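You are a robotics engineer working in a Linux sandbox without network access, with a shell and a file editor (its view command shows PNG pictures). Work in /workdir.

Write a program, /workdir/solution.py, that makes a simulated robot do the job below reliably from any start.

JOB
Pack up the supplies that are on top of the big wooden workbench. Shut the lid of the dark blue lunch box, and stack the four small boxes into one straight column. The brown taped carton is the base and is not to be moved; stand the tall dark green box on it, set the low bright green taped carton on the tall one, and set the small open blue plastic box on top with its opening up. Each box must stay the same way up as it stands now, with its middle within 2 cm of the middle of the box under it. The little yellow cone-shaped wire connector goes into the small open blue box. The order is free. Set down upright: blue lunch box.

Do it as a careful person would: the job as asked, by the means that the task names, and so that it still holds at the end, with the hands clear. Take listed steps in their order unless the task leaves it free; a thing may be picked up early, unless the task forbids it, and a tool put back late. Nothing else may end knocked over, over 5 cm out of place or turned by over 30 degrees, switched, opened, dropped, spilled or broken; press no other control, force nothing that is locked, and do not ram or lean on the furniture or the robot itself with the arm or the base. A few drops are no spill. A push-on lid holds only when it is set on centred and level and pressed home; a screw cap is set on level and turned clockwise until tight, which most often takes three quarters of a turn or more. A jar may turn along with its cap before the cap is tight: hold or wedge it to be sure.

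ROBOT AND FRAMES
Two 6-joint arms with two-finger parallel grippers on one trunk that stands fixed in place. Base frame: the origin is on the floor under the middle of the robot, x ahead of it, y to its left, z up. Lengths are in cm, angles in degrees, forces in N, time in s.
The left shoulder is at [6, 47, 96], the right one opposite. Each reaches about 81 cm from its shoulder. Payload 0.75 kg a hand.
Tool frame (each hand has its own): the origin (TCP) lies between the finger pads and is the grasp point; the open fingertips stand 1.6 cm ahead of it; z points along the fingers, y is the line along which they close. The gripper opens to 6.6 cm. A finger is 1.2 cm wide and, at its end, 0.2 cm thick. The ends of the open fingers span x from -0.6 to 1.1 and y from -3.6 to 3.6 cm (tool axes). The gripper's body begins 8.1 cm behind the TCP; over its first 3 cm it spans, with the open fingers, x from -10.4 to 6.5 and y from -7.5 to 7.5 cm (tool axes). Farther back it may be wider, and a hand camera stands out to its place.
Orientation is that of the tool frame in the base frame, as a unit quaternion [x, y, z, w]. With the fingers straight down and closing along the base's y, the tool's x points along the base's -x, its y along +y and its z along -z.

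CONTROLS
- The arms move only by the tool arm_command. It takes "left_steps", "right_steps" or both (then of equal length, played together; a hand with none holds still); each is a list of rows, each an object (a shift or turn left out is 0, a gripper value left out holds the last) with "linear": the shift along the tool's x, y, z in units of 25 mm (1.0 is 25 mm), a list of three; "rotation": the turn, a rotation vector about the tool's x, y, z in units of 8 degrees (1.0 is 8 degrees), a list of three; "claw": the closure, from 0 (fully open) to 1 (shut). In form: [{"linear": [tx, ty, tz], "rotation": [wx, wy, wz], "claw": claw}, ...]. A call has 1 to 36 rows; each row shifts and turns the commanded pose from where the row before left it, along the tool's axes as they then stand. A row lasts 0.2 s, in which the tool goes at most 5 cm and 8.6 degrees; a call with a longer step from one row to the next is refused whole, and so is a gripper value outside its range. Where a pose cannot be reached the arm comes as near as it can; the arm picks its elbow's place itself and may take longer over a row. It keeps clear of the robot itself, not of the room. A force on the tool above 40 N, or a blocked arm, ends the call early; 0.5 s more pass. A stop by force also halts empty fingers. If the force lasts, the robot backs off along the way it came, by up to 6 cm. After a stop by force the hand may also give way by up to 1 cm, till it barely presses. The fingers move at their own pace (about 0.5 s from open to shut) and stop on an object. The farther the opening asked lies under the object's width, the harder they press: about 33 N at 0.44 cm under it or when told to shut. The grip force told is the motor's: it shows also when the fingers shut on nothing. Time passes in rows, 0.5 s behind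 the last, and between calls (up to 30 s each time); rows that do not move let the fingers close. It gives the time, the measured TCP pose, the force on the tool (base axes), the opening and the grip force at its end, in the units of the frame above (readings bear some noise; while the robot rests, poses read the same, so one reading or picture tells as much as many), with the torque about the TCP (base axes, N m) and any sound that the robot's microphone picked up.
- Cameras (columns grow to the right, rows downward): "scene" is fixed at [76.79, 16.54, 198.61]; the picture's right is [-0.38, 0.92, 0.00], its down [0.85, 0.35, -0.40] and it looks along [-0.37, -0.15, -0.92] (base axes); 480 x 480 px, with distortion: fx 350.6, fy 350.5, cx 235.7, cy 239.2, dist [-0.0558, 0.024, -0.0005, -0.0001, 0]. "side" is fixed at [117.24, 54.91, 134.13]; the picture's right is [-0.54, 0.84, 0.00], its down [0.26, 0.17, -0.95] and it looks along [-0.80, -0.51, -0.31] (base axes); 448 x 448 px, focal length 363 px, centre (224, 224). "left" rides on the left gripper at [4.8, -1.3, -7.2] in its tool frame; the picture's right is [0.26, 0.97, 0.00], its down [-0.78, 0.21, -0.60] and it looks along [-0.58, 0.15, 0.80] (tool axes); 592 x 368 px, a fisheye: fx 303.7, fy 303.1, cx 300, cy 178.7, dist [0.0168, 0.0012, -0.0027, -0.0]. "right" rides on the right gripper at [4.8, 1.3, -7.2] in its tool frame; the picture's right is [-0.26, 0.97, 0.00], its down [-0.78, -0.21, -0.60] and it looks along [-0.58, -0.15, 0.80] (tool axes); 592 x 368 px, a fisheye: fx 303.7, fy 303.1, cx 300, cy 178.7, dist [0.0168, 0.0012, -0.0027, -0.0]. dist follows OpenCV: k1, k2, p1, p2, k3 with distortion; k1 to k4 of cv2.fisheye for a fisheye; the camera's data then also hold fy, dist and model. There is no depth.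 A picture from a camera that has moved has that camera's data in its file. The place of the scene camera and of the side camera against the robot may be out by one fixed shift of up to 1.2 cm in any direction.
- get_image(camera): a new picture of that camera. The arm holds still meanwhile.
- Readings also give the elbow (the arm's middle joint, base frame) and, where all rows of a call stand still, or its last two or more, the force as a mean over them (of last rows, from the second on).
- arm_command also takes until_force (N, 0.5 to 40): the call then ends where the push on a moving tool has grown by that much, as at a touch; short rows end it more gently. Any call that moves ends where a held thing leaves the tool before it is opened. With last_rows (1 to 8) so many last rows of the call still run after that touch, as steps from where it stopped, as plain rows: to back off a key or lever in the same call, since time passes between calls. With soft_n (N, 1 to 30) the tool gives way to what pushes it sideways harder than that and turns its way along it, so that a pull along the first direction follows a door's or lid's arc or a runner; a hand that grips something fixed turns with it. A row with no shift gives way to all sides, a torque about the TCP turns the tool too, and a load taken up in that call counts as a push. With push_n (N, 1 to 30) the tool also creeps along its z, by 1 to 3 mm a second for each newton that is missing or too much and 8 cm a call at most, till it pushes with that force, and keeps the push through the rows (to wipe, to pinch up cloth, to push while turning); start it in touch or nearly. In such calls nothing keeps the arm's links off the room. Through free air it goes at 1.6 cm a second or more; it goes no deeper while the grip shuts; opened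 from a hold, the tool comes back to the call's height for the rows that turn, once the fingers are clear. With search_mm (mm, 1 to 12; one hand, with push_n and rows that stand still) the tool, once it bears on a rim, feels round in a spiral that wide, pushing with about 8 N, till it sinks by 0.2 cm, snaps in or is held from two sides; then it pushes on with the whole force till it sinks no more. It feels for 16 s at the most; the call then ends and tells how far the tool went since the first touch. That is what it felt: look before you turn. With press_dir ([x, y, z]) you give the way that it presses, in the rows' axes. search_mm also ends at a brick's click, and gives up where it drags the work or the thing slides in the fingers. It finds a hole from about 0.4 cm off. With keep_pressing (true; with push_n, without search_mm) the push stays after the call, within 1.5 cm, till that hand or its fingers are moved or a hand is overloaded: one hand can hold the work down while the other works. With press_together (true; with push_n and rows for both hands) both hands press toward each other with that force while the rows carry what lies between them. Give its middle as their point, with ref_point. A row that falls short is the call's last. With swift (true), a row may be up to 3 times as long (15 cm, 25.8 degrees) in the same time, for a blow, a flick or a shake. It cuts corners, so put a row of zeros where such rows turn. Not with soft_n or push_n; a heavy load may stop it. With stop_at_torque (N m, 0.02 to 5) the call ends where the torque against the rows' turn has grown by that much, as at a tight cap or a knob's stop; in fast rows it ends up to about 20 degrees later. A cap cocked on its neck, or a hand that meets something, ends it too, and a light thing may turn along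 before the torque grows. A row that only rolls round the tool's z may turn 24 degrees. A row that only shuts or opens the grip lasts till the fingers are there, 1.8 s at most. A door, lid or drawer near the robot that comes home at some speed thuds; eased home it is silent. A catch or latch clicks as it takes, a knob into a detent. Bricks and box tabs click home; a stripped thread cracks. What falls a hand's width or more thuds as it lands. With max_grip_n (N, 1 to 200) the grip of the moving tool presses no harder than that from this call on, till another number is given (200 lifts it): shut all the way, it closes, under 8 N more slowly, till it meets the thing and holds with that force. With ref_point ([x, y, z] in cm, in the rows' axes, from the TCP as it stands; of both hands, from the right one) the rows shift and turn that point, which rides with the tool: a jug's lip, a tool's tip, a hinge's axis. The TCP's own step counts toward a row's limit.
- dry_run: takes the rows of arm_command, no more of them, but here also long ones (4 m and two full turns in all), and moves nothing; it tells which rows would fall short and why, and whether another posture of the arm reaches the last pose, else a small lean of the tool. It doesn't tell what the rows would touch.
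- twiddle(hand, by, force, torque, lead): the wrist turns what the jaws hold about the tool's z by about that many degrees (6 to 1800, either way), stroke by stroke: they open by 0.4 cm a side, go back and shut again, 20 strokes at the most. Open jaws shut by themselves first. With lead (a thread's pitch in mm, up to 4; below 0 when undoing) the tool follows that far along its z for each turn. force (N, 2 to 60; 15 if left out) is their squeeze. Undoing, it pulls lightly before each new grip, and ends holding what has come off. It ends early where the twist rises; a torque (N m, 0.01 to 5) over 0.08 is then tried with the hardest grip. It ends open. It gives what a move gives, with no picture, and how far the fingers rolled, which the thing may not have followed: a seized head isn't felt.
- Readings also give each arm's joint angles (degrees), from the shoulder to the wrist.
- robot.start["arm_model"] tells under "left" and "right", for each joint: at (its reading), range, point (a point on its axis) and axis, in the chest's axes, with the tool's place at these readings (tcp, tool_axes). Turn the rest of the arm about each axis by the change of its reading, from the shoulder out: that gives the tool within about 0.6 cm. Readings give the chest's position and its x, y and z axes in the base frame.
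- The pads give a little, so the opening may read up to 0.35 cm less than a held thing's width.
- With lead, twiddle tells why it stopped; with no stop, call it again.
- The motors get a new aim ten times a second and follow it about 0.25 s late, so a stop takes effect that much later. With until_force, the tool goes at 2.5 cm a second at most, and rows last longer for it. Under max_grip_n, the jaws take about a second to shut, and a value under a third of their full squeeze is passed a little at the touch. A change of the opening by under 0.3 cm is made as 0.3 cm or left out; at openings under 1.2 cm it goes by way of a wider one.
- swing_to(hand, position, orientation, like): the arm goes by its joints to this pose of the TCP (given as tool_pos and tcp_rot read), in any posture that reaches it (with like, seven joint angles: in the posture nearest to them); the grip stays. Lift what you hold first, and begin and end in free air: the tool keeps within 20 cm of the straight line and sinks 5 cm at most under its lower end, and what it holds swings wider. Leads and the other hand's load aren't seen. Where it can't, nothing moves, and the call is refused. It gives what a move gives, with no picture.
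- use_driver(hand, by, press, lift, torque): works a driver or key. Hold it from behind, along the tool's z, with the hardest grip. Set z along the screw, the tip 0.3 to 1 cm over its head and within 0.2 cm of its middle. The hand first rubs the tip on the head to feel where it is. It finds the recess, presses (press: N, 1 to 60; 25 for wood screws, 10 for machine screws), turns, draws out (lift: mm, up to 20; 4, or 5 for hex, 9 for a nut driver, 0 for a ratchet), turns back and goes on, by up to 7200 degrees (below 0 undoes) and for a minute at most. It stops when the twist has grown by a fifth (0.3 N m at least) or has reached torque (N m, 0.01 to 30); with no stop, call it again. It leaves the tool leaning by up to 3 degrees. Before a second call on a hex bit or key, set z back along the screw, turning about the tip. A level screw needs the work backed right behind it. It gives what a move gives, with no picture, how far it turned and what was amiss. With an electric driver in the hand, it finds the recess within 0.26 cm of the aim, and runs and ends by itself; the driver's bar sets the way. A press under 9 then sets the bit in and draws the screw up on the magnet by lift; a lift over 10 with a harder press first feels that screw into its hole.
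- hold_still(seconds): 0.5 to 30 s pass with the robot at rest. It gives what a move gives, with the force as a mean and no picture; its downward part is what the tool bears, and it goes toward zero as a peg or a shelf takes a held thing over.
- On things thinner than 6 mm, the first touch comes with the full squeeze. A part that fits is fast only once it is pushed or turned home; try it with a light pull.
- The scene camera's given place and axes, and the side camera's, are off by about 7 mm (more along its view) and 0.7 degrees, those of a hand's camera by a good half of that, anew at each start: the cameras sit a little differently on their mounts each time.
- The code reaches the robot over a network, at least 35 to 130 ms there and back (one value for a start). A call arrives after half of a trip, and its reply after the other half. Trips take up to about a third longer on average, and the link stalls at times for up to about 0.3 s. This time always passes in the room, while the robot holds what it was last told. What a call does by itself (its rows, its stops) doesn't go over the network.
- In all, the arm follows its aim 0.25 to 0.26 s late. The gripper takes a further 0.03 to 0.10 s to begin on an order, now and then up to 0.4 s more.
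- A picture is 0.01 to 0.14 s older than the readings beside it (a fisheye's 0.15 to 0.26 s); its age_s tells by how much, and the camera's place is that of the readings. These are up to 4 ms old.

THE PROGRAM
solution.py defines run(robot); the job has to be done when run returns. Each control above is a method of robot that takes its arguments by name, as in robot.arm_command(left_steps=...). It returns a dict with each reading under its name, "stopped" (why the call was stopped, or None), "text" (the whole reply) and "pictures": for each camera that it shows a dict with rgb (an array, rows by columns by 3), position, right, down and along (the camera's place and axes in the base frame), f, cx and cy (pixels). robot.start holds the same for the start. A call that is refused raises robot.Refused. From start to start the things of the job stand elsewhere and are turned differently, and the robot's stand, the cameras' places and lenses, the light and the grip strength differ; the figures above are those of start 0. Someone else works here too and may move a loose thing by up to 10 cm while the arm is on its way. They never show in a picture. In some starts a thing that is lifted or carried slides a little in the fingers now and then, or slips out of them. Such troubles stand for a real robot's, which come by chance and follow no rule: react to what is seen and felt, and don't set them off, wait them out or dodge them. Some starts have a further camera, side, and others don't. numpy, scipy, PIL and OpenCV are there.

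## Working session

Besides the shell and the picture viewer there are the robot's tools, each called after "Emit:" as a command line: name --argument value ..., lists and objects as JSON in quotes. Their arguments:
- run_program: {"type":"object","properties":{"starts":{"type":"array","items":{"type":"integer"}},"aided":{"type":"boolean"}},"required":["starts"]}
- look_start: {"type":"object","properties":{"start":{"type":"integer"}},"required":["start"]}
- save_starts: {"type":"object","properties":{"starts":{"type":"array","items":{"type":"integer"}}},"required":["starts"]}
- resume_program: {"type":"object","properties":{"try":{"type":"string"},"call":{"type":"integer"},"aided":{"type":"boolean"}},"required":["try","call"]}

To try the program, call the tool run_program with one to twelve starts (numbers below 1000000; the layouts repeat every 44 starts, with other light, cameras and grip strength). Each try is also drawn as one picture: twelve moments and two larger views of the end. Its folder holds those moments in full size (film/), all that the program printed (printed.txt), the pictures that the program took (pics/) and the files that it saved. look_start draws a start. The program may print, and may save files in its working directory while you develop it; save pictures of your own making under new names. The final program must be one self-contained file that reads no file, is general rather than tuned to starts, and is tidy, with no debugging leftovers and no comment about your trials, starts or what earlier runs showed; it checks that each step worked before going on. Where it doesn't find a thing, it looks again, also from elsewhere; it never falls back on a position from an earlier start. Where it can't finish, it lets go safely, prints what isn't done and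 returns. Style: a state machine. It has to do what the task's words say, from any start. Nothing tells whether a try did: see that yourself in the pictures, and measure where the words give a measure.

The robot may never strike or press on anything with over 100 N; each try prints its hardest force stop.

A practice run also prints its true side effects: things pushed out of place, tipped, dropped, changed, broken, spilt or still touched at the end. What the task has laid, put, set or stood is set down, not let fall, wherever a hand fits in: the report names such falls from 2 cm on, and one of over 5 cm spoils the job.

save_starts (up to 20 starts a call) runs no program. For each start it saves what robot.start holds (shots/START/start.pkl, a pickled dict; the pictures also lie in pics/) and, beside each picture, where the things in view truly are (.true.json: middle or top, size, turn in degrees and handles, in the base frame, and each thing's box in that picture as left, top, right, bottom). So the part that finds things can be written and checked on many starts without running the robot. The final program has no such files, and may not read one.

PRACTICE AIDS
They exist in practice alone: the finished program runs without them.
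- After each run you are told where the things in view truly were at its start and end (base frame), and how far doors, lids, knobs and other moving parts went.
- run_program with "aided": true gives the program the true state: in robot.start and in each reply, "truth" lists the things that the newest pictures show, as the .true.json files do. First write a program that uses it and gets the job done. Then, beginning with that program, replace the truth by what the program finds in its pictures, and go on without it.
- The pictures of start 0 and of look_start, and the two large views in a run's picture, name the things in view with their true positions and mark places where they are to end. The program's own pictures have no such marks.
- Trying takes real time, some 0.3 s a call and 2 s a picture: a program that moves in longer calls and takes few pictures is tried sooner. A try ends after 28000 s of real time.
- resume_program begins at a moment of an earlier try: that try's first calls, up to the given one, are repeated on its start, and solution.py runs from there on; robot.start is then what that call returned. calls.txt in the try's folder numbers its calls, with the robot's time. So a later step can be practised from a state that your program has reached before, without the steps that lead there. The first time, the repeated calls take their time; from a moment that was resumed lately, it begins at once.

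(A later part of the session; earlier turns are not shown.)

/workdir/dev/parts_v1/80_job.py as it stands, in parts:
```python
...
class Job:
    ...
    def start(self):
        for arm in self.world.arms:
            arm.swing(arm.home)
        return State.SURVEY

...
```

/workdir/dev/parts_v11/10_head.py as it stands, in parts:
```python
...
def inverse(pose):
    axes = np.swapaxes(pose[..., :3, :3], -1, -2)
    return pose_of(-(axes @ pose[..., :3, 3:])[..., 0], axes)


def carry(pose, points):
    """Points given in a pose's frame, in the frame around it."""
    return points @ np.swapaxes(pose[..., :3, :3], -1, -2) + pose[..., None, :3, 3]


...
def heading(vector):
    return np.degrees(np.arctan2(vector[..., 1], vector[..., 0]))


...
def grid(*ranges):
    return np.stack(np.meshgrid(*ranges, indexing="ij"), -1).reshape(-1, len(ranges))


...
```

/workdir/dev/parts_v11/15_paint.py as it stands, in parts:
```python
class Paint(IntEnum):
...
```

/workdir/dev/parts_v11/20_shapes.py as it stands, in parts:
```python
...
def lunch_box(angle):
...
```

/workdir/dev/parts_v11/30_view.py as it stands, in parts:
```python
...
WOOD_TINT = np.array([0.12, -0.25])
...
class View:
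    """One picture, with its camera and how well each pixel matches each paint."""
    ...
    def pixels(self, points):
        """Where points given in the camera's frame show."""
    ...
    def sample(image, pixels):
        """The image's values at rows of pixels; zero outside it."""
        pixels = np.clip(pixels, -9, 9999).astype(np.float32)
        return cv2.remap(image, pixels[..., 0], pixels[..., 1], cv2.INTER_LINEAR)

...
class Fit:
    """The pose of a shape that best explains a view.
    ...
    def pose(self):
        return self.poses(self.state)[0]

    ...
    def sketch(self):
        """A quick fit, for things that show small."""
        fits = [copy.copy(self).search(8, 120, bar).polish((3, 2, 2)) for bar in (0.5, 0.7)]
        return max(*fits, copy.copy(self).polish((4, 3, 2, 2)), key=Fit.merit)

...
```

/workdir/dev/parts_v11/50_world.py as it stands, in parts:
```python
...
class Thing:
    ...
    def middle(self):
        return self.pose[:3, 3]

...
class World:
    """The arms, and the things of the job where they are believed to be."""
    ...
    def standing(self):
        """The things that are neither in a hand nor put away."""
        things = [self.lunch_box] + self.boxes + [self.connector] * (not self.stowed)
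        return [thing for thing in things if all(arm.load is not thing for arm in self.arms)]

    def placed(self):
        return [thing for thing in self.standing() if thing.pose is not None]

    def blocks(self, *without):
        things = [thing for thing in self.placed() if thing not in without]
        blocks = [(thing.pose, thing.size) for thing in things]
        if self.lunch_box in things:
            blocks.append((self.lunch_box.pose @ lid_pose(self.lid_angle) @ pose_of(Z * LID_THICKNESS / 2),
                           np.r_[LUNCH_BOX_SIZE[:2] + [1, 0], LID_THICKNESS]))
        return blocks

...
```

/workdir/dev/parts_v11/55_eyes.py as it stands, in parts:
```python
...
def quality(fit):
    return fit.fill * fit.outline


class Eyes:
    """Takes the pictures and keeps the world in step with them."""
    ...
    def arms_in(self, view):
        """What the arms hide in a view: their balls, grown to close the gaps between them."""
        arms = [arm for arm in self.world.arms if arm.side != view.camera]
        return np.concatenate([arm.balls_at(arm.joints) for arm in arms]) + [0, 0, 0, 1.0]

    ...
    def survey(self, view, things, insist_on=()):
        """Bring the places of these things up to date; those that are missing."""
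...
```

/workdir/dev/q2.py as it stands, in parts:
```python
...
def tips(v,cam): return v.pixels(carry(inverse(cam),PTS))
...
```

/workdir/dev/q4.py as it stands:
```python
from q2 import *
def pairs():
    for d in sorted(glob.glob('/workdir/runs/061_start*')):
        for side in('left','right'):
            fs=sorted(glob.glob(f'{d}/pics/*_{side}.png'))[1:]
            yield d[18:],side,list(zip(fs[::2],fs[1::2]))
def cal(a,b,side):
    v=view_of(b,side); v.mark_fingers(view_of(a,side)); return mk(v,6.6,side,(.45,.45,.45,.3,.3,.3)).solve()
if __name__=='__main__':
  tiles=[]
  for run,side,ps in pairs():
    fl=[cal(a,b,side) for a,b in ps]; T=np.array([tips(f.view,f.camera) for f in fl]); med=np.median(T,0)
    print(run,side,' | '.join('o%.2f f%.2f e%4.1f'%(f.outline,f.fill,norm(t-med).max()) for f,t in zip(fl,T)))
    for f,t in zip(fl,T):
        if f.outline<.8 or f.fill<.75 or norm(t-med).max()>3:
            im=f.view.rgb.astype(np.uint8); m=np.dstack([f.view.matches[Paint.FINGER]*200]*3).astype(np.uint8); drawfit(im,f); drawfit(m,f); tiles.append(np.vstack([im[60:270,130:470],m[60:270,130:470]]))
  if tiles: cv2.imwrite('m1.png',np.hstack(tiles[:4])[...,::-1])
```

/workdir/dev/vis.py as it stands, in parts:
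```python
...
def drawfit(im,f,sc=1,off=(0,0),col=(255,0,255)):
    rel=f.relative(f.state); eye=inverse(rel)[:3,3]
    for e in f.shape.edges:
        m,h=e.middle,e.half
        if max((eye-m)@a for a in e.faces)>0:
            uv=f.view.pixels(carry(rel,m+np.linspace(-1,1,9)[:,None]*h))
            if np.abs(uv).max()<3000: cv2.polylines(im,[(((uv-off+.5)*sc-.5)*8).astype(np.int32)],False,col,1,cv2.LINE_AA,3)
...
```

Emit:
run_program --starts '[244,245,246,247,248,249,250,251,252,253,254,257]'

```text
start 244: the program ran to its end; ended at 753 s after 299 calls; force stops 0; side effects: none; picture: runs/064_start244/film.png
truly, at the start (base frame, cm): lunch box lid middle [42.8, -29.0, 101.0], turned to 105.0 degrees (shut 0.0, open 105.0); screw box middle [48.9, -5.5, 97.5], turned 0.0 degrees; box of cabinet screws middle [49.4, 5.8, 93.0], turned -122.0 degrees; box of brads middle [53.1, 17.0, 92.0], turned 0.0 degrees; wall box middle [50.6, 42.1, 93.5], turned 0.0 degrees; wire connector middle [56.8, 35.6, 91.2], turned -36.0 degrees; lunch box middle [54.0, -29.0, 92.1], turned 90.0 degrees
truly, at the end (base frame, cm): lunch box lid middle [42.8, -29.0, 101.0], turned to 105.0 degrees (shut 0.0, open 105.0); screw box middle [48.9, -5.5, 97.5], turned 0.0 degrees; box of cabinet screws middle [49.4, 5.8, 93.0], turned -122.0 degrees; box of brads middle [53.1, 17.0, 92.0], turned 0.0 degrees; wall box middle [50.6, 42.1, 93.5], turned 0.0 degrees; wire connector middle [56.8, 35.6, 91.2], turned -36.0 degrees; lunch box middle [54.0, -29.0, 92.1], turned 90.0 degrees
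truly, parts that move: lunch box lid turns from 0 (shut) to 105 (open) degrees: 105 at the start, 105 to 105 on the way, 105 at the end; hanging cleat first screw slides from 0 (shut) to 18 (open) mm: 0 at the start, 0 to 0 on the way, 0 at the end; hanging cleat second screw slides from 0 (shut) to 18 (open) mm: 0 at the start, 0 to 0 on the way, 0 at the end
ALIGN: the right hand's camera does not find the tall dark green box
ALIGN: the right hand's camera does not find the tall dark green box
LID: the right hand meets nothing under it
ALIGN: the right hand's camera does not find the tall dark green box
ALIGN: the right hand's camera does not find the tall dark green box
LID: the right hand meets nothing under it
LID: the right hand meets nothing under it
Not done: the tall dark green box is not on the column; the bright green carton is not on the column; the open blue box is not on the column; the wire connector is not in the open box; the lunch box's lid is not latched

start 245: the program ran to its end; ended at 518 s after 239 calls; force stops 0; side effects: none; picture: runs/064_start245/film.png
truly, at the start (base frame, cm): lunch box lid middle [42.8, -29.0, 101.0], turned to 105.0 degrees (shut 0.0, open 105.0); screw box middle [62.7, -7.3, 97.5], turned 0.0 degrees; box of cabinet screws middle [53.5, 6.6, 93.0], turned -120.0 degrees; box of brads middle [53.0, 21.3, 92.0], turned 0.0 degrees; wall box middle [49.0, 54.0, 93.5], turned 0.0 degrees; wire connector middle [61.9, 23.8, 91.2], turned 158.0 degrees; lunch box middle [54.0, -29.0, 92.1], turned 90.0 degrees
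truly, at the end (base frame, cm): lunch box lid middle [54.2, -29.0, 96.7], turned to -0.0 degrees (shut 0.0, open 105.0); screw box middle [53.4, 6.5, 103.5], turned 61.0 degrees; box of cabinet screws middle [53.5, 6.6, 93.0], turned -120.0 degrees; box of brads middle [53.6, 6.8, 112.9], turned -57.0 degrees; wall box middle [53.7, 6.8, 118.4], turned -44.0 degrees; wire connector middle [53.8, 5.6, 115.9], turned -13.0 degrees; lunch box middle [54.0, -29.0, 92.2], turned 90.0 degrees
truly, parts that move: lunch box lid turns from 0 (shut) to 105 (open) degrees: 105 at the start, -0 to 105 on the way, -0 at the end; hanging cleat first screw slides from 0 (shut) to 18 (open) mm: 0 at the start, 0 to 0 on the way, 0 at the end; hanging cleat second screw slides from 0 (shut) to 18 (open) mm: 0 at the start, 0 to 0 on the way, 0 at the end
The job is done.

start 246: the program ran to its end; ended at 616 s after 348 calls; force stops 1, the hardest at 40 N; side effects: none; picture: runs/064_start246/film.png
truly, at the start (base frame, cm): lunch box lid middle [42.8, -39.0, 101.0], turned to 105.0 degrees (shut 0.0, open 105.0); screw box middle [64.8, -12.8, 97.5], turned 0.0 degrees; box of cabinet screws middle [61.8, -0.6, 93.0], turned 125.0 degrees; box of brads middle [59.8, 11.7, 92.0], turned 0.0 degrees; wall box middle [57.1, 28.0, 93.5], turned 0.0 degrees; wire connector middle [54.0, 18.5, 91.2], turned -13.0 degrees; lunch box middle [54.0, -39.0, 92.1], turned 90.0 degrees
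truly, at the end (base frame, cm): lunch box lid middle [54.4, -38.9, 96.7], turned to -0.0 degrees (shut 0.0, open 105.0); screw box middle [62.0, -0.7, 103.5], turned 51.0 degrees; box of cabinet screws middle [61.8, -0.6, 93.0], turned 125.0 degrees; box of brads middle [62.3, -1.0, 113.0], turned 43.0 degrees; wall box middle [62.2, -0.9, 118.5], turned -40.0 degrees; wire connector middle [63.7, -3.2, 116.0], turned -109.0 degrees; lunch box middle [54.1, -38.9, 92.2], turned 90.0 degrees
truly, parts that move: lunch box lid turns from 0 (shut) to 105 (open) degrees: 105 at the start, -0 to 105 on the way, -0 at the end; hanging cleat first screw slides from 0 (shut) to 18 (open) mm: 0 at the start, 0 to 0 on the way, 0 at the end; hanging cleat second screw slides from 0 (shut) to 18 (open) mm: 0 at the start, 0 to 0 on the way, 0 at the end
The job is done.

start 247: the program ran to its end; ended at 544 s after 289 calls; force stops 0; side effects: none; picture: runs/064_start247/film.png
truly, at the start (base frame, cm): lunch box lid middle [42.8, -39.0, 101.0], turned to 105.0 degrees (shut 0.0, open 105.0); screw box middle [49.4, -12.7, 97.5], turned 0.0 degrees; box of cabinet screws middle [50.0, -2.0, 93.0], turned -110.0 degrees; box of brads middle [55.1, 16.6, 92.0], turned 0.0 degrees; wall box middle [53.0, 41.3, 93.5], turned 0.0 degrees; wire connector middle [56.5, 9.7, 91.2], turned 82.0 degrees
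truly, at the end (base frame, cm): lunch box lid middle [54.2, -38.9, 96.7], turned to -0.0 degrees (shut 0.0, open 105.0); screw box middle [50.0, -1.9, 103.5], turned 70.0 degrees; box of cabinet screws middle [50.0, -2.0, 93.0], turned -110.0 degrees; box of brads middle [50.1, -1.6, 112.9], turned -46.0 degrees; wall box middle [50.0, -1.6, 118.4], turned -48.0 degrees; wire connector middle [52.5, -3.6, 115.9], turned -77.0 degrees; lunch box middle [53.9, -38.9, 92.2], turned 90.0 degrees
truly, parts that move: lunch box lid turns from 0 (shut) to 105 (open) degrees: 105 at the start, -0 to 105 on the way, -0 at the end; hanging cleat first screw slides from 0 (shut) to 18 (open) mm: 0 at the start, 0 to 0 on the way, 0 at the end; hanging cleat second screw slides from 0 (shut) to 18 (open) mm: 0 at the start, 0 to 0 on the way, 0 at the end
The job is done.

start 248: the program ran to its end; ended at 1002 s after 400 calls; force stops 0; side effects: none; picture: runs/064_start248/film.png
truly, at the start (base frame, cm): lunch box lid middle [42.8, -39.0, 101.0], turned to 105.0 degrees (shut 0.0, open 105.0); screw box middle [51.0, -17.0, 97.5], turned 0.0 degrees; box of cabinet screws middle [51.6, -0.3, 93.0], turned 107.0 degrees; box of brads middle [56.9, 10.2, 92.0], turned 0.0 degrees; wall box middle [54.9, 36.1, 93.5], turned 0.0 degrees; wire connector middle [48.2, 21.8, 91.2], turned 126.0 degrees
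truly, at the end (base frame, cm): lunch box lid middle [42.8, -39.0, 101.0], turned to 105.0 degrees (shut 0.0, open 105.0); screw box middle [51.2, -0.2, 103.5], turned 85.0 degrees; box of cabinet screws middle [51.6, -0.3, 93.0], turned 107.0 degrees; box of brads middle [51.3, 0.1, 113.0], turned -58.0 degrees; wall box middle [51.6, 0.4, 118.5], turned -57.0 degrees; wire connector middle [51.6, -1.8, 116.0], turned -169.0 degrees; lunch box middle [54.0, -39.0, 92.1], turned 90.0 degrees
truly, parts that move: lunch box lid turns from 0 (shut) to 105 (open) degrees: 105 at the start, 105 to 105 on the way, 105 at the end; hanging cleat first screw slides from 0 (shut) to 18 (open) mm: 0 at the start, 0 to 0 on the way, 0 at the end; hanging cleat second screw slides from 0 (shut) to 18 (open) mm: 0 at the start, 0 to 0 on the way, 0 at the end
LID: the lunch box is not where it was
LID: the lunch box is not where it was
LID: the lunch box is not where it was
Not done: the lunch box's lid is not latched

start 249: the program ran to its end; ended at 731 s after 367 calls; force stops 0; side effects: none; picture: runs/064_start249/film.png
truly, at the start (base frame, cm): lunch box lid middle [42.8, -29.0, 101.0], turned to 105.0 degrees (shut 0.0, open 105.0); screw box middle [60.0, -2.6, 97.5], turned 0.0 degrees; box of cabinet screws middle [54.3, 13.7, 93.0], turned -90.0 degrees; box of brads middle [58.7, 24.3, 92.0], turned 0.0 degrees; wall box middle [50.6, 44.2, 93.5], turned 0.0 degrees; wire connector middle [61.6, 37.5, 91.2], turned 65.0 degrees; lunch box middle [54.0, -29.0, 92.1], turned 90.0 degrees
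truly, at the end (base frame, cm): lunch box lid middle [54.4, -28.9, 96.7], turned to -0.0 degrees (shut 0.0, open 105.0); screw box middle [54.5, 13.8, 103.5], turned -83.0 degrees; box of cabinet screws middle [54.3, 13.7, 93.0], turned -90.0 degrees; box of brads middle [54.7, 14.1, 113.0], turned -76.0 degrees; wall box middle [54.5, 14.0, 118.5], turned -38.0 degrees; wire connector middle [54.9, 14.6, 116.6], turned 118.0 degrees; lunch box middle [54.1, -28.9, 92.2], turned 90.0 degrees
truly, parts that move: lunch box lid turns from 0 (shut) to 105 (open) degrees: 105 at the start, -0 to 105 on the way, -0 at the end; hanging cleat first screw slides from 0 (shut) to 18 (open) mm: 0 at the start, 0 to 0 on the way, 0 at the end; hanging cleat second screw slides from 0 (shut) to 18 (open) mm: 0 at the start, 0 to 0 on the way, 0 at the end; voltage pen power button slides from 0 (shut) to 3 (open) mm: -0 at the start, -0 to -0 on the way, -0 at the end; heat gun switch turns from 0 (shut) to 50 (open) degrees: -0 at the start, -0 to -0 on the way, -0 at the end
PICK: the bright green carton does not show in front of the fingers
The job is done.

start 250: the program ran to its end; ended at 698 s after 379 calls; force stops 0; side effects: none; picture: runs/064_start250/film.png
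truly, at the start (base frame, cm): lunch box lid middle [42.8, -29.0, 101.0], turned to 105.0 degrees (shut 0.0, open 105.0); screw box middle [61.9, -8.9, 97.5], turned 0.0 degrees; box of cabinet screws middle [63.6, 4.7, 93.0], turned 170.0 degrees; box of brads middle [60.1, 28.5, 92.0], turned 0.0 degrees; wall box middle [49.8, 48.0, 93.5], turned 0.0 degrees; wire connector middle [48.0, 38.7, 91.2], turned 51.0 degrees; lunch box middle [54.0, -29.0, 92.1], turned 90.0 degrees
truly, at the end (base frame, cm): lunch box lid middle [54.1, -29.1, 96.7], turned to -0.0 degrees (shut 0.0, open 105.0); screw box middle [63.4, 4.8, 103.5], turned 154.0 degrees; box of cabinet screws middle [63.6, 4.7, 93.0], turned 170.0 degrees; box of brads middle [63.1, 5.1, 113.0], turned -33.0 degrees; wall box middle [63.0, 5.2, 118.5], turned -33.0 degrees; wire connector middle [63.0, 5.0, 116.6], turned 48.0 degrees; lunch box middle [53.9, -29.1, 92.2], turned 90.0 degrees
truly, parts that move: lunch box lid turns from 0 (shut) to 105 (open) degrees: 105 at the start, -0 to 105 on the way, -0 at the end; hanging cleat first screw slides from 0 (shut) to 18 (open) mm: 0 at the start, 0 to 0 on the way, 0 at the end; hanging cleat second screw slides from 0 (shut) to 18 (open) mm: 0 at the start, 0 to 0 on the way, 0 at the end
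STACK: the tall dark green box slipped out of the fingers
The job is done.

start 251: the program ran to its end; ended at 647 s after 364 calls; force stops 0; side effects: none; picture: runs/064_start251/film.png
truly, at the start (base frame, cm): lunch box lid middle [42.8, -44.0, 101.0], turned to 105.0 degrees (shut 0.0, open 105.0); screw box middle [54.5, -23.2, 97.5], turned 0.0 degrees; box of cabinet screws middle [58.5, -5.3, 93.0], turned 167.0 degrees; box of brads middle [62.6, 13.0, 92.0], turned 0.0 degrees; wall box middle [57.5, 39.5, 93.5], turned 0.0 degrees; wire connector middle [60.4, 21.4, 91.2], turned 153.0 degrees
truly, at the end (base frame, cm): lunch box lid middle [54.2, -44.0, 96.7], turned to -0.0 degrees (shut 0.0, open 105.0); screw box middle [58.3, -5.2, 103.5], turned 3.0 degrees; box of cabinet screws middle [58.5, -5.3, 93.0], turned 167.0 degrees; box of brads middle [58.5, -5.3, 113.0], turned 25.0 degrees; wall box middle [58.4, -5.1, 118.5], turned -42.0 degrees; wire connector middle [57.8, -5.0, 116.0], turned 105.0 degrees; lunch box middle [54.0, -44.0, 92.2], turned 90.0 degrees
truly, parts that move: lunch box lid turns from 0 (shut) to 105 (open) degrees: 105 at the start, -0 to 105 on the way, -0 at the end; hanging cleat first screw slides from 0 (shut) to 18 (open) mm: 0 at the start, 0 to 0 on the way, 0 at the end; hanging cleat second screw slides from 0 (shut) to 18 (open) mm: 0 at the start, 0 to 0 on the way, 0 at the end; voltage pen power button slides from 0 (shut) to 3 (open) mm: -0 at the start, -0 to -0 on the way, -0 at the end
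PICK: the bright green carton does not show in front of the fingers
The job is done.

start 252: the program ran to its end; ended at 652 s after 305 calls; force stops 0; side effects: none; picture: runs/064_start252/film.png
truly, at the start (base frame, cm): lunch box lid middle [42.8, -44.0, 101.0], turned to 105.0 degrees (shut 0.0, open 105.0); screw box middle [64.7, -23.9, 97.5], turned 0.0 degrees; box of cabinet screws middle [56.2, -8.9, 93.0], turned -49.0 degrees; box of brads middle [49.1, 20.7, 92.0], turned 0.0 degrees; wall box middle [57.9, 32.7, 93.5], turned 0.0 degrees; wire connector middle [51.3, 14.5, 91.2], turned 126.0 degrees; lunch box middle [54.0, -44.0, 92.1], turned 90.0 degrees
truly, at the end (base frame, cm): lunch box lid middle [54.2, -44.0, 96.7], turned to -0.0 degrees (shut 0.0, open 105.0); screw box middle [56.1, -8.8, 103.5], turned -12.0 degrees; box of cabinet screws middle [56.2, -8.9, 93.0], turned -49.0 degrees; box of brads middle [56.2, -8.9, 112.9], turned 18.0 degrees; wall box middle [56.2, -9.0, 118.4], turned 26.0 degrees; wire connector middle [58.0, -7.8, 115.9], turned 169.0 degrees; lunch box middle [53.9, -44.0, 92.2], turned 90.0 degrees
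truly, parts that move: lunch box lid turns from 0 (shut) to 105 (open) degrees: 105 at the start, -0 to 105 on the way, -0 at the end; hanging cleat first screw slides from 0 (shut) to 18 (open) mm: 0 at the start, 0 to 0 on the way, 0 at the end; hanging cleat second screw slides from 0 (shut) to 18 (open) mm: 0 at the start, 0 to 0 on the way, 0 at the end
The job is done.

start 253: the program ran to its end; ended at 622 s after 354 calls; force stops 0; side effects: none; picture: runs/064_start253/film.png
truly, at the start (base frame, cm): lunch box lid middle [42.8, -39.0, 101.0], turned to 105.0 degrees (shut 0.0, open 105.0); screw box middle [63.3, -19.9, 97.5], turned 0.0 degrees; box of cabinet screws middle [58.8, -3.0, 93.0], turned 111.0 degrees; box of brads middle [60.4, 18.7, 92.0], turned 0.0 degrees; wall box middle [55.7, 34.1, 93.5], turned 0.0 degrees; wire connector middle [61.9, 13.3, 91.2], turned -118.0 degrees
truly, at the end (base frame, cm): lunch box lid middle [54.0, -39.1, 96.7], turned to -0.0 degrees (shut 0.0, open 105.0); screw box middle [59.0, -3.2, 103.5], turned 57.0 degrees; box of cabinet screws middle [58.8, -3.0, 93.0], turned 111.0 degrees; box of brads middle [59.0, -3.5, 113.0], turned 41.0 degrees; wall box middle [59.4, -3.2, 118.5], turned -41.0 degrees; wire connector middle [61.3, -4.0, 116.0], turned 97.0 degrees; lunch box middle [53.8, -39.1, 92.2], turned 90.0 degrees
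truly, parts that move: lunch box lid turns from 0 (shut) to 105 (open) degrees: 105 at the start, -0 to 105 on the way, -0 at the end; hanging cleat first screw slides from 0 (shut) to 18 (open) mm: 0 at the start, 0 to 0 on the way, 0 at the end; hanging cleat second screw slides from 0 (shut) to 18 (open) mm: 0 at the start, 0 to 0 on the way, 0 at the end
The job is done.

start 254: the program ran to its end; ended at 610 s after 341 calls; force stops 0; side effects: none; picture: runs/064_start254/film.png
truly, at the start (base frame, cm): lunch box lid middle [42.8, -29.0, 101.0], turned to 105.0 degrees (shut 0.0, open 105.0); screw box middle [54.5, -8.8, 97.5], turned 0.0 degrees; box of cabinet screws middle [66.2, 5.6, 93.0], turned -126.0 degrees; box of brads middle [57.6, 21.3, 92.0], turned 0.0 degrees; wall box middle [59.4, 38.0, 93.5], turned 0.0 degrees; wire connector middle [49.8, 18.5, 91.2], turned 117.0 degrees; lunch box middle [54.0, -29.0, 92.1], turned 90.0 degrees
truly, at the end (base frame, cm): lunch box lid middle [54.2, -29.0, 96.7], turned to -0.0 degrees (shut 0.0, open 105.0); screw box middle [65.9, 5.4, 103.5], turned 158.0 degrees; box of cabinet screws middle [66.2, 5.6, 93.0], turned -126.0 degrees; box of brads middle [65.8, 5.7, 113.0], turned -35.0 degrees; wall box middle [65.7, 5.6, 118.5], turned -36.0 degrees; wire connector middle [68.3, 3.4, 116.6], turned -173.0 degrees; lunch box middle [54.0, -29.0, 92.2], turned 90.0 degrees
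truly, parts that move: lunch box lid turns from 0 (shut) to 105 (open) degrees: 105 at the start, -0 to 105 on the way, -0 at the end; hanging cleat first screw slides from 0 (shut) to 18 (open) mm: 0 at the start, 0 to 0 on the way, 0 at the end; hanging cleat second screw slides from 0 (shut) to 18 (open) mm: 0 at the start, 0 to 0 on the way, 0 at the end; nailing block first nail slides from 0 (shut) to 25 (open) mm: 0 at the start, 0 to 0 on the way, 0 at the end
The job is done.

start 257: the program ran to its end; ended at 841 s after 504 calls; force stops 0; side effects: none; picture: runs/064_start257/film.png
truly, at the start (base frame, cm): lunch box lid middle [47.8, -44.0, 101.0], turned to 105.0 degrees (shut 0.0, open 105.0); screw box middle [66.4, -20.2, 97.5], turned 0.0 degrees; box of cabinet screws middle [66.5, -7.4, 93.0], turned 35.0 degrees; box of brads middle [56.5, 7.9, 92.0], turned 0.0 degrees; wall box middle [68.5, 37.2, 93.5], turned 0.0 degrees; wire connector middle [61.5, 23.5, 91.2], turned 77.0 degrees
truly, at the end (base frame, cm): lunch box lid middle [59.2, -44.1, 96.7], turned to -0.0 degrees (shut 0.0, open 105.0); screw box middle [66.5, -7.5, 103.5], turned 43.0 degrees; box of cabinet screws middle [66.5, -7.4, 93.0], turned 35.0 degrees; box of brads middle [66.4, -7.6, 113.0], turned 36.0 degrees; wall box middle [66.4, -7.8, 118.5], turned 36.0 degrees; wire connector middle [67.7, -5.4, 116.6], turned 104.0 degrees; lunch box middle [58.9, -44.1, 92.2], turned 90.0 degrees
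truly, parts that move: lunch box lid turns from 0 (shut) to 105 (open) degrees: 105 at the start, -0 to 105 on the way, -0 at the end; hanging cleat first screw slides from 0 (shut) to 18 (open) mm: 0 at the start, 0 to 0 on the way, 0 at the end; hanging cleat second screw slides from 0 (shut) to 18 (open) mm: 0 at the start, 0 to 0 on the way, 0 at the end; heat gun switch turns from 0 (shut) to 50 (open) degrees: -0 at the start, -0 to -0 on the way, -0 at the end
PICK: the wire connector does not show in front of the fingers
The job is done.
```

```bash
cd /workdir/dev; ls ../runs/064_start244/pics | tr '\n' ' ' | cut -c1-1500; echo; ls ../runs/064_start248/pics | tr '\n' ' ' | cut -c1-700; cat > r3.py <<'EOF'
from vis import *
from PIL import Image
def start_of(run):
    d=f'/workdir/runs/{run}/pics'; st=pickle.load(open('/workdir/shots/0/start.pkl','rb'))
    class R: start=st
    return R,d
def load(f,cam):
    p=json.load(open(f[:-3]+'json')); p['rgb']=np.array(Image.open(f).convert('RGB')); return View(p,cam)
def draw(im,view,t,sc):
    f=Fit(view,t.shape,t.pose,[1,1,0,0,0,1]); drawfit(im,f,sc)
if __name__=='__main__':
  tiles=[]
  for run in sys.argv[1:]:
    R,d=start_of(run); w=World(R); e=Eyes(R,w)
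    for a in w.arms: a.joints=a.home
    f=sorted(glob.glob(d+'/*_scene.png'))[1]; v=load(f,'scene'); print(f,[t.name for t in e.survey(v,w.standing())])
    im=cv2.resize(v.rgb.astype(np.uint8),None,fx=2,fy=2,interpolation=cv2.INTER_CUBIC)
    for t in w.placed(): print(t.name,t.middle.round(1),heading(t.pose[:3,0]).round()); draw(im,v,t,2)
    tiles.append(im[200:800,130:830])
  cv2.imwrite('m1.png',np.hstack(tiles)[...,::-1])
EOF
python3 r3.py 064_start244 064_start248
```

```text
000_left.json 000_left.png 000_right.json 000_right.png 000_scene.json 000_scene.png 000_side.json 000_side.png 010_scene.json 010_scene.png 016_left.json 016_left.png 018_left.json 018_left.png 022_left.json 022_left.png 025_left.json 025_left.png 026_left.json 026_left.png 033_right.json 033_right.png 036_right.json 036_right.png 040_right.json 040_right.png 043_right.json 043_right.png 047_right.json 047_right.png 050_right.json 050_right.png 054_right.json 054_right.png 057_right.json 057_right.png 060_scene.json 060_scene.png 065_left.json 065_left.png 068_left.json 068_left.png 069_left.json 069_left.png 075_right.json 075_right.png 077_right.json 077_right.png 081_right.json 081_right.png 083_right.json 083_right.png 087_right.json 087_right.png 089_right.json 089_right.png 093_right.json 093_right.png 095_right.json 095_right.png 098_scene.json 098_scene.png 103_left.json 103_left.png 105_left.json 105_left.png 106_left.json 106_left.png 113_right.json 113_right.png 115_right.json 115_right.png 119_right.json 119_right.png 121_right.json 121_right.png 125_right.json 125_right.png 127_right.json 127_right.png 130_right.json 130_right.png 133_right.json 133_right.png 134_right.json 134_right.png 142_scene.json 142_scene.png 160_scene.json 160_scene.png 165_left.json 165_left.png 167_left.json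 167_left.png 168_left.json 168_left.png 174_right.json 174_right.png 176_right.json 176_right.png 179_right.json 179_right.png 182_right.json 182_right.png 185_right.json 185_right

000_left.json 000_left.png 000_right.json 000_right.png 000_scene.json 000_scene.png 000_side.json 000_side.png 013_scene.json 013_scene.png 014_scene.json 014_scene.png 015_side.json 015_side.png 020_left.json 020_left.png 027_left.json 027_left.png 029_left.json 029_left.png 030_left.json 030_left.png 037_right.json 037_right.png 040_right.json 040_right.png 041_right.json 041_right.png 047_scene.json 047_scene.png 050_scene.json 050_scene.png 051_scene.json 051_scene.png 052_side.json 052_side.png 058_left.json 058_left.png 060_left.json 060_left.png 061_left.json 061_left.png 070_right.json 070_right.png 072_right.json 072_right.png 073_right.json 073_right.png 080_scene.json 080_scene.p
/workdir/runs/064_start244/pics/010_scene.png []
lunch box [ 54.5 -29.9  92.2] -0.0
brown carton [50.4  4.9 93. ] 57.0
tall dark green box [49.8 -6.5 97.5] 1.0
bright green carton [54.3 16.1 92. ] -0.0
open blue box [51.8 41.3 93.5] -1.0
wire connector [58.  34.8 91.2] -62.0
/workdir/runs/064_start248/pics/013_scene.png ['lunch box', 'brown carton', 'bright green carton', 'wire connector']
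tall dark green box [ 53.5 -11.9  97.5] 62.0
open blue box [57.1 37.  93.5] 0.0
```

View /workdir/dev/m1.png

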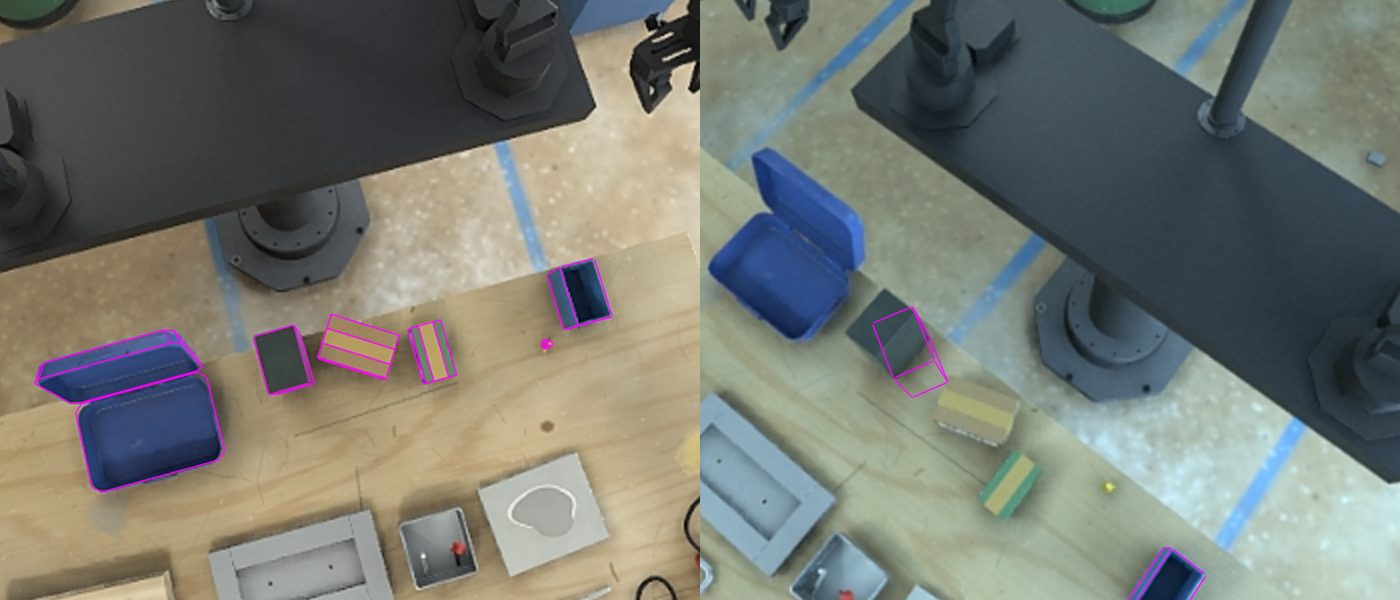

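```bash
cd /workdir/dev; cat > r4.py <<'EOF'
from q4 import *
d='/workdir/runs/064_start244/pics'
P=[(33,36),(40,43),(47,50),(54,57),(75,77),(81,83),(87,89),(93,95),(113,115),(119,121),(125,127),(130,133)]
tiles=[]
for a,b in P:
    f=cal(f'{d}/{a:03d}_right.png',f'{d}/{b:03d}_right.png','right'); print(a,'o%.2f f%.2f'%(f.outline,f.fill),tips(f.view,f.camera).round().ravel(),f.state.round(1))
    im=f.view.rgb.astype(np.uint8); m=np.dstack([f.view.matches[Paint.FINGER]*200]*3).astype(np.uint8); drawfit(im,f); drawfit(m,f)
    tiles.append(np.vstack([im[40:300,100:500],m[40:300,100:500]]))
cv2.imwrite('m1.png',np.hstack([tiles[i] for i in (0,1,2,11)])[...,::-1])
EOF
python3 r4.py
```

```text
33 o0.99 f0.50 [187. 144. 405.  93. 150. 215. 457. 153.] [-2.4 -0.1  2.3  0.3 -0.1 -1.2]
40 o0.47 f0.51 [187. 146. 375. 100. 156. 206. 412. 152.] [-1.1  1.4 -0.3 -0.1 -0.1 -0.1]
47 o0.62 f0.51 [214. 134. 401.  90. 188. 192. 442. 137.] [-1.1 -0.8 -1.1  0.1 -0.3  0.1]
54 o0.78 f0.51 [197. 138. 403.  91. 164. 203. 450. 146.] [-2.  -0.4  1.   0.7  0.  -2.3]
75 o0.43 f0.52 [178. 188. 362. 146. 149. 253. 394. 211.] [ 1.3  3.   1.4 -0.2  0.2 -0.3]
81 o0.60 f0.52 [189. 140. 375.  93. 159. 198. 412. 142.] [-1.4  1.2 -0.7 -0.1 -0.2 -0.1]
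87 o0.59 f0.50 [209. 136. 402.  90. 180. 197. 446. 140.] [-1.4 -0.6 -0.3  0.1 -0.2 -0.1]
93 o0.99 f0.51 [187. 144. 404.  93. 151. 214. 456. 152.] [-2.4 -0.1  2.2  0.3 -0.1 -1.3]
113 o0.42 f0.52 [177. 191. 371. 148. 146. 261. 407. 218.] [ 1.   2.6  2.4 -0.2  0.2 -0.3]
119 o0.60 f0.50 [209. 136. 402.  90. 180. 197. 445. 140.] [-1.4 -0.6 -0.4  0.1 -0.3 -0.1]
125 o0.99 f0.50 [187. 144. 405.  93. 150. 215. 457. 153.] [-2.4 -0.1  2.3  0.3 -0.1 -1.2]
130 o0.34 f0.54 [186. 190. 378. 147. 157. 259. 415. 214.] [ 1.3  2.   2.  -0.2  0.2 -0.2]
```

View /workdir/dev/m1.png

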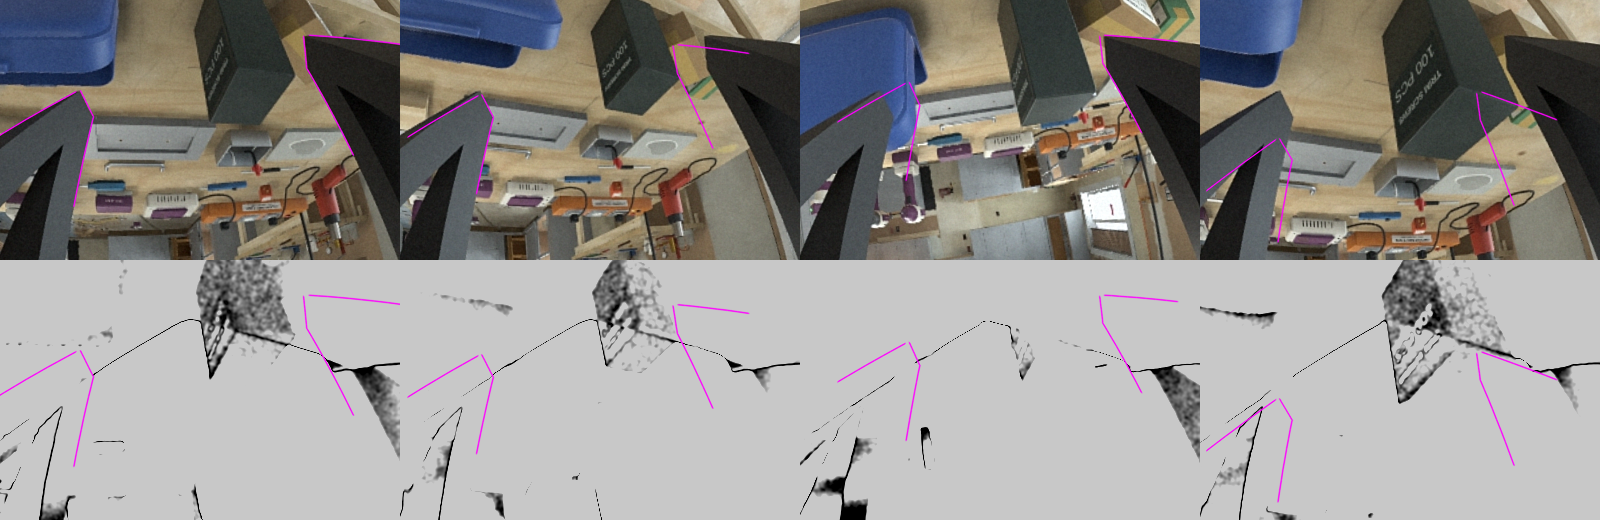

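```bash
cd /workdir/dev; cat > r5.py <<'EOF'
from r3 import *
import q4
d='/workdir/runs/064_start244/pics'
def gains(a,b):
    A,B=[np.array(Image.open(x).convert('RGB'),float) for x in (a,b)]; r=(B+4)/(A+4)
    return 'all %.2f top %.2f'%(np.median(r),np.median(r[:60,200:400])), np.median(r[:60,200:400],axis=(0,1)).round(2)
for a,b,s in [(33,36,'right'),(40,43,'right'),(47,50,'right'),(16,18,'left')]: print(a,s,gains(f'{d}/{a:03d}_{s}.png',f'{d}/{b:03d}_{s}.png'))
for run,side,ps in list(q4.pairs())[::2]: print(run,side,[gains(a,b)[0] for a,b in ps])
R,d=start_of('064_start244'); w=World(R); e=Eyes(R,w)
for a in w.arms: a.joints=a.home
fs=sorted(glob.glob(d+'/*_scene.png'))[1:]
e.survey(load(fs[0],'scene'),w.standing())
for f in fs:
    v=load(f,'scene'); box=w.lunch_box; out=[]
    for angle in (0,80,105):
        fit=Fit(v,lunch_box(angle),box.pose,[1,1,0,0,0,5],blocks=w.blocks(box),balls=e.arms_in(v)).sketch()
        out.append('%d: f%.2f o%.2f a%.0f = %.0f'%(angle,fit.fill,fit.outline,fit.area,quality(fit)*fit.fill**2*fit.area))
    print(f[-13:],out)
v=load(fs[0],'scene')
t=[cv2.resize(np.array(Image.open(f'{d}/{n}_right.png').convert('RGB')),(483,300)) for n in('033','036')]
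t.append(cv2.resize(v.rgb.astype(np.uint8)[250:360,70:190],(300,300))); t.append(cv2.resize(np.dstack([v.matches[Paint.NAVY]*255]*3).astype(np.uint8)[250:360,70:190],(300,300)))
cv2.imwrite('m1.png',np.hstack(t)[...,::-1])
EOF
python3 r5.py
```

```text
33 right ('all 1.21 top 0.93', array([0.93, 0.93, 0.92]))
40 right ('all 1.39 top 1.02', array([1.02, 1.02, 1.02]))
47 right ('all 1.55 top 1.00', array([1., 1., 1.]))
16 left ('all 0.97 top 0.97', array([0.97, 0.97, 0.97]))
start13 left ['all 0.95 top 0.93', 'all 0.96 top 0.94', 'all 1.08 top 1.04']
start176 left ['all 1.03 top 1.02', 'all 0.95 top 0.94', 'all 1.01 top 1.01']
start181 left ['all 0.97 top 0.97', 'all 1.03 top 1.03', 'all 1.05 top 1.04']
start186 left ['all 1.21 top 1.21', 'all 1.02 top 1.02', 'all 0.92 top 0.92']
start190 left ['all 0.94 top 0.94', 'all 0.97 top 0.98', 'all 1.06 top 1.06']
start199 left ['all 1.01 top 1.01', 'all 0.95 top 0.94', 'all 1.05 top 1.04']
start211 left ['all 1.01 top 1.01', 'all 0.96 top 0.96', 'all 0.94 top 0.93']
start212 left ['all 1.06 top 1.07', 'all 0.95 top 0.95', 'all 0.95 top 0.95']
010_scene.png ['0: f0.99 o0.78 a5247 = 3923', '80: f0.95 o0.68 a3445 = 2000', '105: f0.99 o0.84 a4117 = 3372']
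060_scene.png ['0: f0.99 o0.77 a5247 = 3888', '80: f0.95 o0.68 a3445 = 2021', '105: f0.99 o0.84 a4117 = 3368']
098_scene.png ['0: f0.99 o0.79 a5247 = 3986', '80: f0.95 o0.69 a3446 = 2036', '105: f0.99 o0.84 a4117 = 3338']
142_scene.png ['0: f0.65 o0.58 a5243 = 833', '80: f0.69 o0.55 a3431 = 607', '105: f0.71 o0.57 a4093 = 830']
160_scene.png ['0: f0.99 o0.79 a5247 = 3970', '80: f0.95 o0.68 a3445 = 2006', '105: f0.99 o0.84 a4117 = 3379']
195_scene.png ['0: f0.99 o0.78 a5247 = 3919', '80: f0.95 o0.68 a3445 = 2016', '105: f0.99 o0.84 a4117 = 3369']
235_scene.png ['0: f0.99 o0.78 a5247 = 3925', '80: f0.95 o0.68 a3445 = 2005', '105: f0.99 o0.84 a4117 = 3377']
279_scene.png ['0: f0.65 o0.58 a5243 = 847', '80: f0.69 o0.51 a3431 = 568', '105: f0.71 o0.55 a4097 = 813']
294_scene.png ['0: f0.98 o0.78 a5247 = 3912', '80: f0.95 o0.68 a3446 = 1994', '105: f0.99 o0.84 a4117 = 3366']
322_scene.png ['0: f0.65 o0.60 a5243 = 873', '80: f0.69 o0.51 a3432 = 576', '105: f0.71 o0.55 a4101 = 812']
```

View /workdir/dev/m1.png

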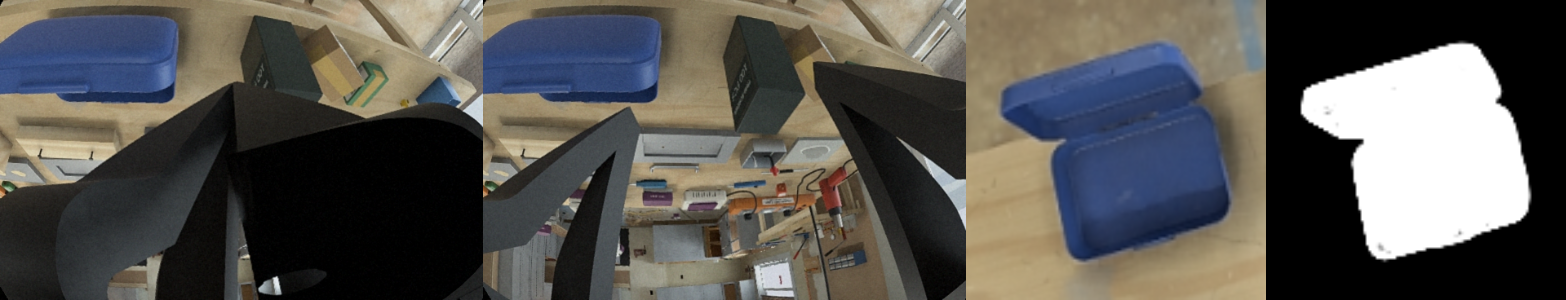

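```bash
cd /workdir/dev; cat > r6.py <<'EOF'
from r3 import *
import os
def logs_of(v):
    logs=np.log(cv2.GaussianBlur(v.rgb,(0,0),1.0 if v.fisheye else .6)+4); return logs[...,0]-logs[...,1],logs[...,2]-logs[...,1],logs[...,1]
def old(v):
    red,blue,light=logs_of(v); tint,level=WOOD_TINT,5.0
    for reach in (0.09,0.05,0.04):
        wood=(np.abs(red-tint[0])<reach)&(np.abs(blue-tint[1])<reach+.02)&(light>4.6)
        if wood.mean()>.03: tint,level=np.median([red[wood],blue[wood]],axis=1),np.median(light[wood])
    return np.r_[tint,level]
def bench(v):
    red,blue,light=logs_of(v); px=v.pixels(carry(inverse(v.pose),grid(np.arange(48,74,1.),np.arange(-45,46,1.),[90.])))
    s=v.sample(np.dstack([red,blue,light]),px[None])[0]; s=s[s[:,2]>0]
    if len(s)<200: return np.full(3,np.nan)
    return np.median(s[s[:,2]>np.percentile(s[:,2],85)-.35],0)
View.match_paints=lambda s:None
if __name__=='__main__':
  rows={}
  seen=set()
  for d in sorted(glob.glob('/workdir/runs/0[3-9]*'))[::-1]:
    n=d.split('start')[1]
    if n in seen or not os.path.exists(d+'/pics'): continue
    seen.add(n)
    for cam in('scene','side','left','right'):
        fs=sorted(glob.glob(f'{d}/pics/*_{cam}.png'))
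        fs=fs[:2] if cam in('scene','side') else fs[2::max(len(fs)//4,1)]
        for f in fs:
            v=load(f,cam); rows.setdefault(cam,[]).append((f,old(v),bench(v)))
  pickle.dump(rows,open('wb.pkl','wb'))
  np.set_printoptions(precision=2,suppress=True,linewidth=200)
  for cam,r in rows.items():
    o=np.array([x[1] for x in r]); b=np.array([x[2] for x in r]); print(cam,len(r),'nan',np.isnan(b[:,0]).sum()); print(np.nanpercentile(b,[0,1,10,50,90,99,100],axis=0).T)
    e=np.nan_to_num(np.abs(o-b)[:,:2].max(1))
    for i in np.argsort(-e)[:8]: print('  ',r[i][0][14:],o[i],b[i])
EOF
time python3 r6.py
```

```text
scene 238 nan 0
[[-0.07  0.05  0.08  0.12  0.15  0.18  0.19]
 [-0.33 -0.32 -0.28 -0.26 -0.23 -0.21 -0.15]
 [ 4.87  4.92  4.99  5.08  5.17  5.24  5.36]]
   064_start248/pics/000_scene.png [ 0.12 -0.25  5.  ] [-0.07 -0.15  5.15]
   064_start248/pics/013_scene.png [ 0.12 -0.25  5.  ] [-0.07 -0.15  5.16]
   063_start230/pics/006_scene.png [ 0.1  -0.24  5.03] [ 0.08 -0.21  5.18]
   063_start230/pics/000_scene.png [ 0.1  -0.24  5.05] [ 0.08 -0.21  5.18]
   063_start242/pics/006_scene.png [ 0.13 -0.27  5.01] [ 0.11 -0.25  5.09]
   063_start242/pics/000_scene.png [ 0.13 -0.27  5.02] [ 0.11 -0.25  5.09]
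   064_start245/pics/000_scene.png [ 0.15 -0.25  4.93] [ 0.15 -0.27  4.97]
   064_start245/pics/013_scene.png [ 0.15 -0.25  4.93] [ 0.15 -0.27  4.97]
side 123 nan 0
[[ 0.    0.05  0.07  0.12  0.15  0.17  0.22]
 [-0.3  -0.29 -0.28 -0.25 -0.21 -0.14 -0.13]
 [ 4.85  4.89  4.98  5.07  5.18  5.27  5.27]]
   061_start186/pics/000_side.png [ 0.14 -0.23  5.04] [ 0.15 -0.28  5.02]
   053_start167/pics/000_side.png [ 0.09 -0.17  4.95] [ 0.06 -0.13  5.07]
   057_start188/pics/000_side.png [ 0.1  -0.17  4.96] [ 0.06 -0.13  5.03]
   062_start219/pics/000_side.png [ 0.11 -0.21  5.13] [ 0.11 -0.25  5.1 ]
   064_start253/pics/000_side.png [ 0.14 -0.22  4.91] [ 0.13 -0.25  5.05]
   052_start164/pics/000_side.png [ 0.14 -0.24  4.87] [ 0.12 -0.21  4.91]
   063_start233/pics/000_side.png [ 0.12 -0.23  5.03] [ 0.12 -0.25  5.03]
   056_start179/pics/000_side.png [ 0.13 -0.23  5.13] [ 0.13 -0.26  5.09]
left 509 nan 34
[[-0.29 -0.03  0.08  0.11  0.14  0.17  0.2 ]
 [-0.31 -0.29 -0.27 -0.24 -0.2  -0.14  0.02]
 [ 4.67  4.83  5.    5.11  5.22  5.33  5.37]]
   063_start238/pics/216_left.png [ 0.09 -0.21  5.42] [-0.29 -0.14  5.34]
   063_start239/pics/098_left.png [ 0.11 -0.25  5.07] [-0.04 -0.    4.68]
   064_start257/pics/122_left.png [ 0.09 -0.22  5.15] [-0.05  0.02  4.67]
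   056_start185/pics/110_left.png [ 0.11 -0.22  5.18] [-0.02  0.01  5.14]
   050_start37/pics/119_left.png [ 0.12 -0.25  5.  ] [-0.04 -0.12  4.91]
   050_start37/pics/097_left.png [ 0.12 -0.25  5.  ] [-0.03 -0.13  5.18]
   059_start223/pics/124_left.png [ 0.08 -0.18  5.19] [-0.05 -0.17  4.83]
   060_start214/pics/127_left.png [ 0.12 -0.2   4.81] [ 0.16 -0.29  4.79]
right 492 nan 55
[[-0.28  0.01  0.08  0.11  0.14  0.17  0.18]
 [-0.3  -0.29 -0.27 -0.23 -0.18 -0.07  0.48]
 [ 4.28  4.83  4.99  5.12  5.24  5.33  5.43]]
   063_start228/pics/130_right.png [ 0.14 -0.21  4.96] [-0.28  0.48  4.52]
   064_start244/pics/253_right.png [ 0.09 -0.22  4.98] [-0.27  0.44  4.33]
   062_start220/pics/136_right.png [ 0.16 -0.24  4.71] [-0.19  0.39  4.28]
   063_start235/pics/313_right.png [ 0.11 -0.21  5.  ] [ 0.03 -0.07  5.33]
   063_start239/pics/228_right.png [ 0.07 -0.22  4.98] [ 0.01 -0.09  5.19]
   051_start149/pics/308_right.png [ 0.08 -0.19  5.06] [-0.01 -0.06  5.18]
   059_start192/pics/335_right.png [ 0.19 -0.31  5.  ] [ 0.14 -0.19  5.22]
   051_start147/pics/427_right.png [ 0.11 -0.23  5.09] [ 0.08 -0.15  5.25]
real	0m36.970s
user	0m35.271s
sys	0m0.699s
```

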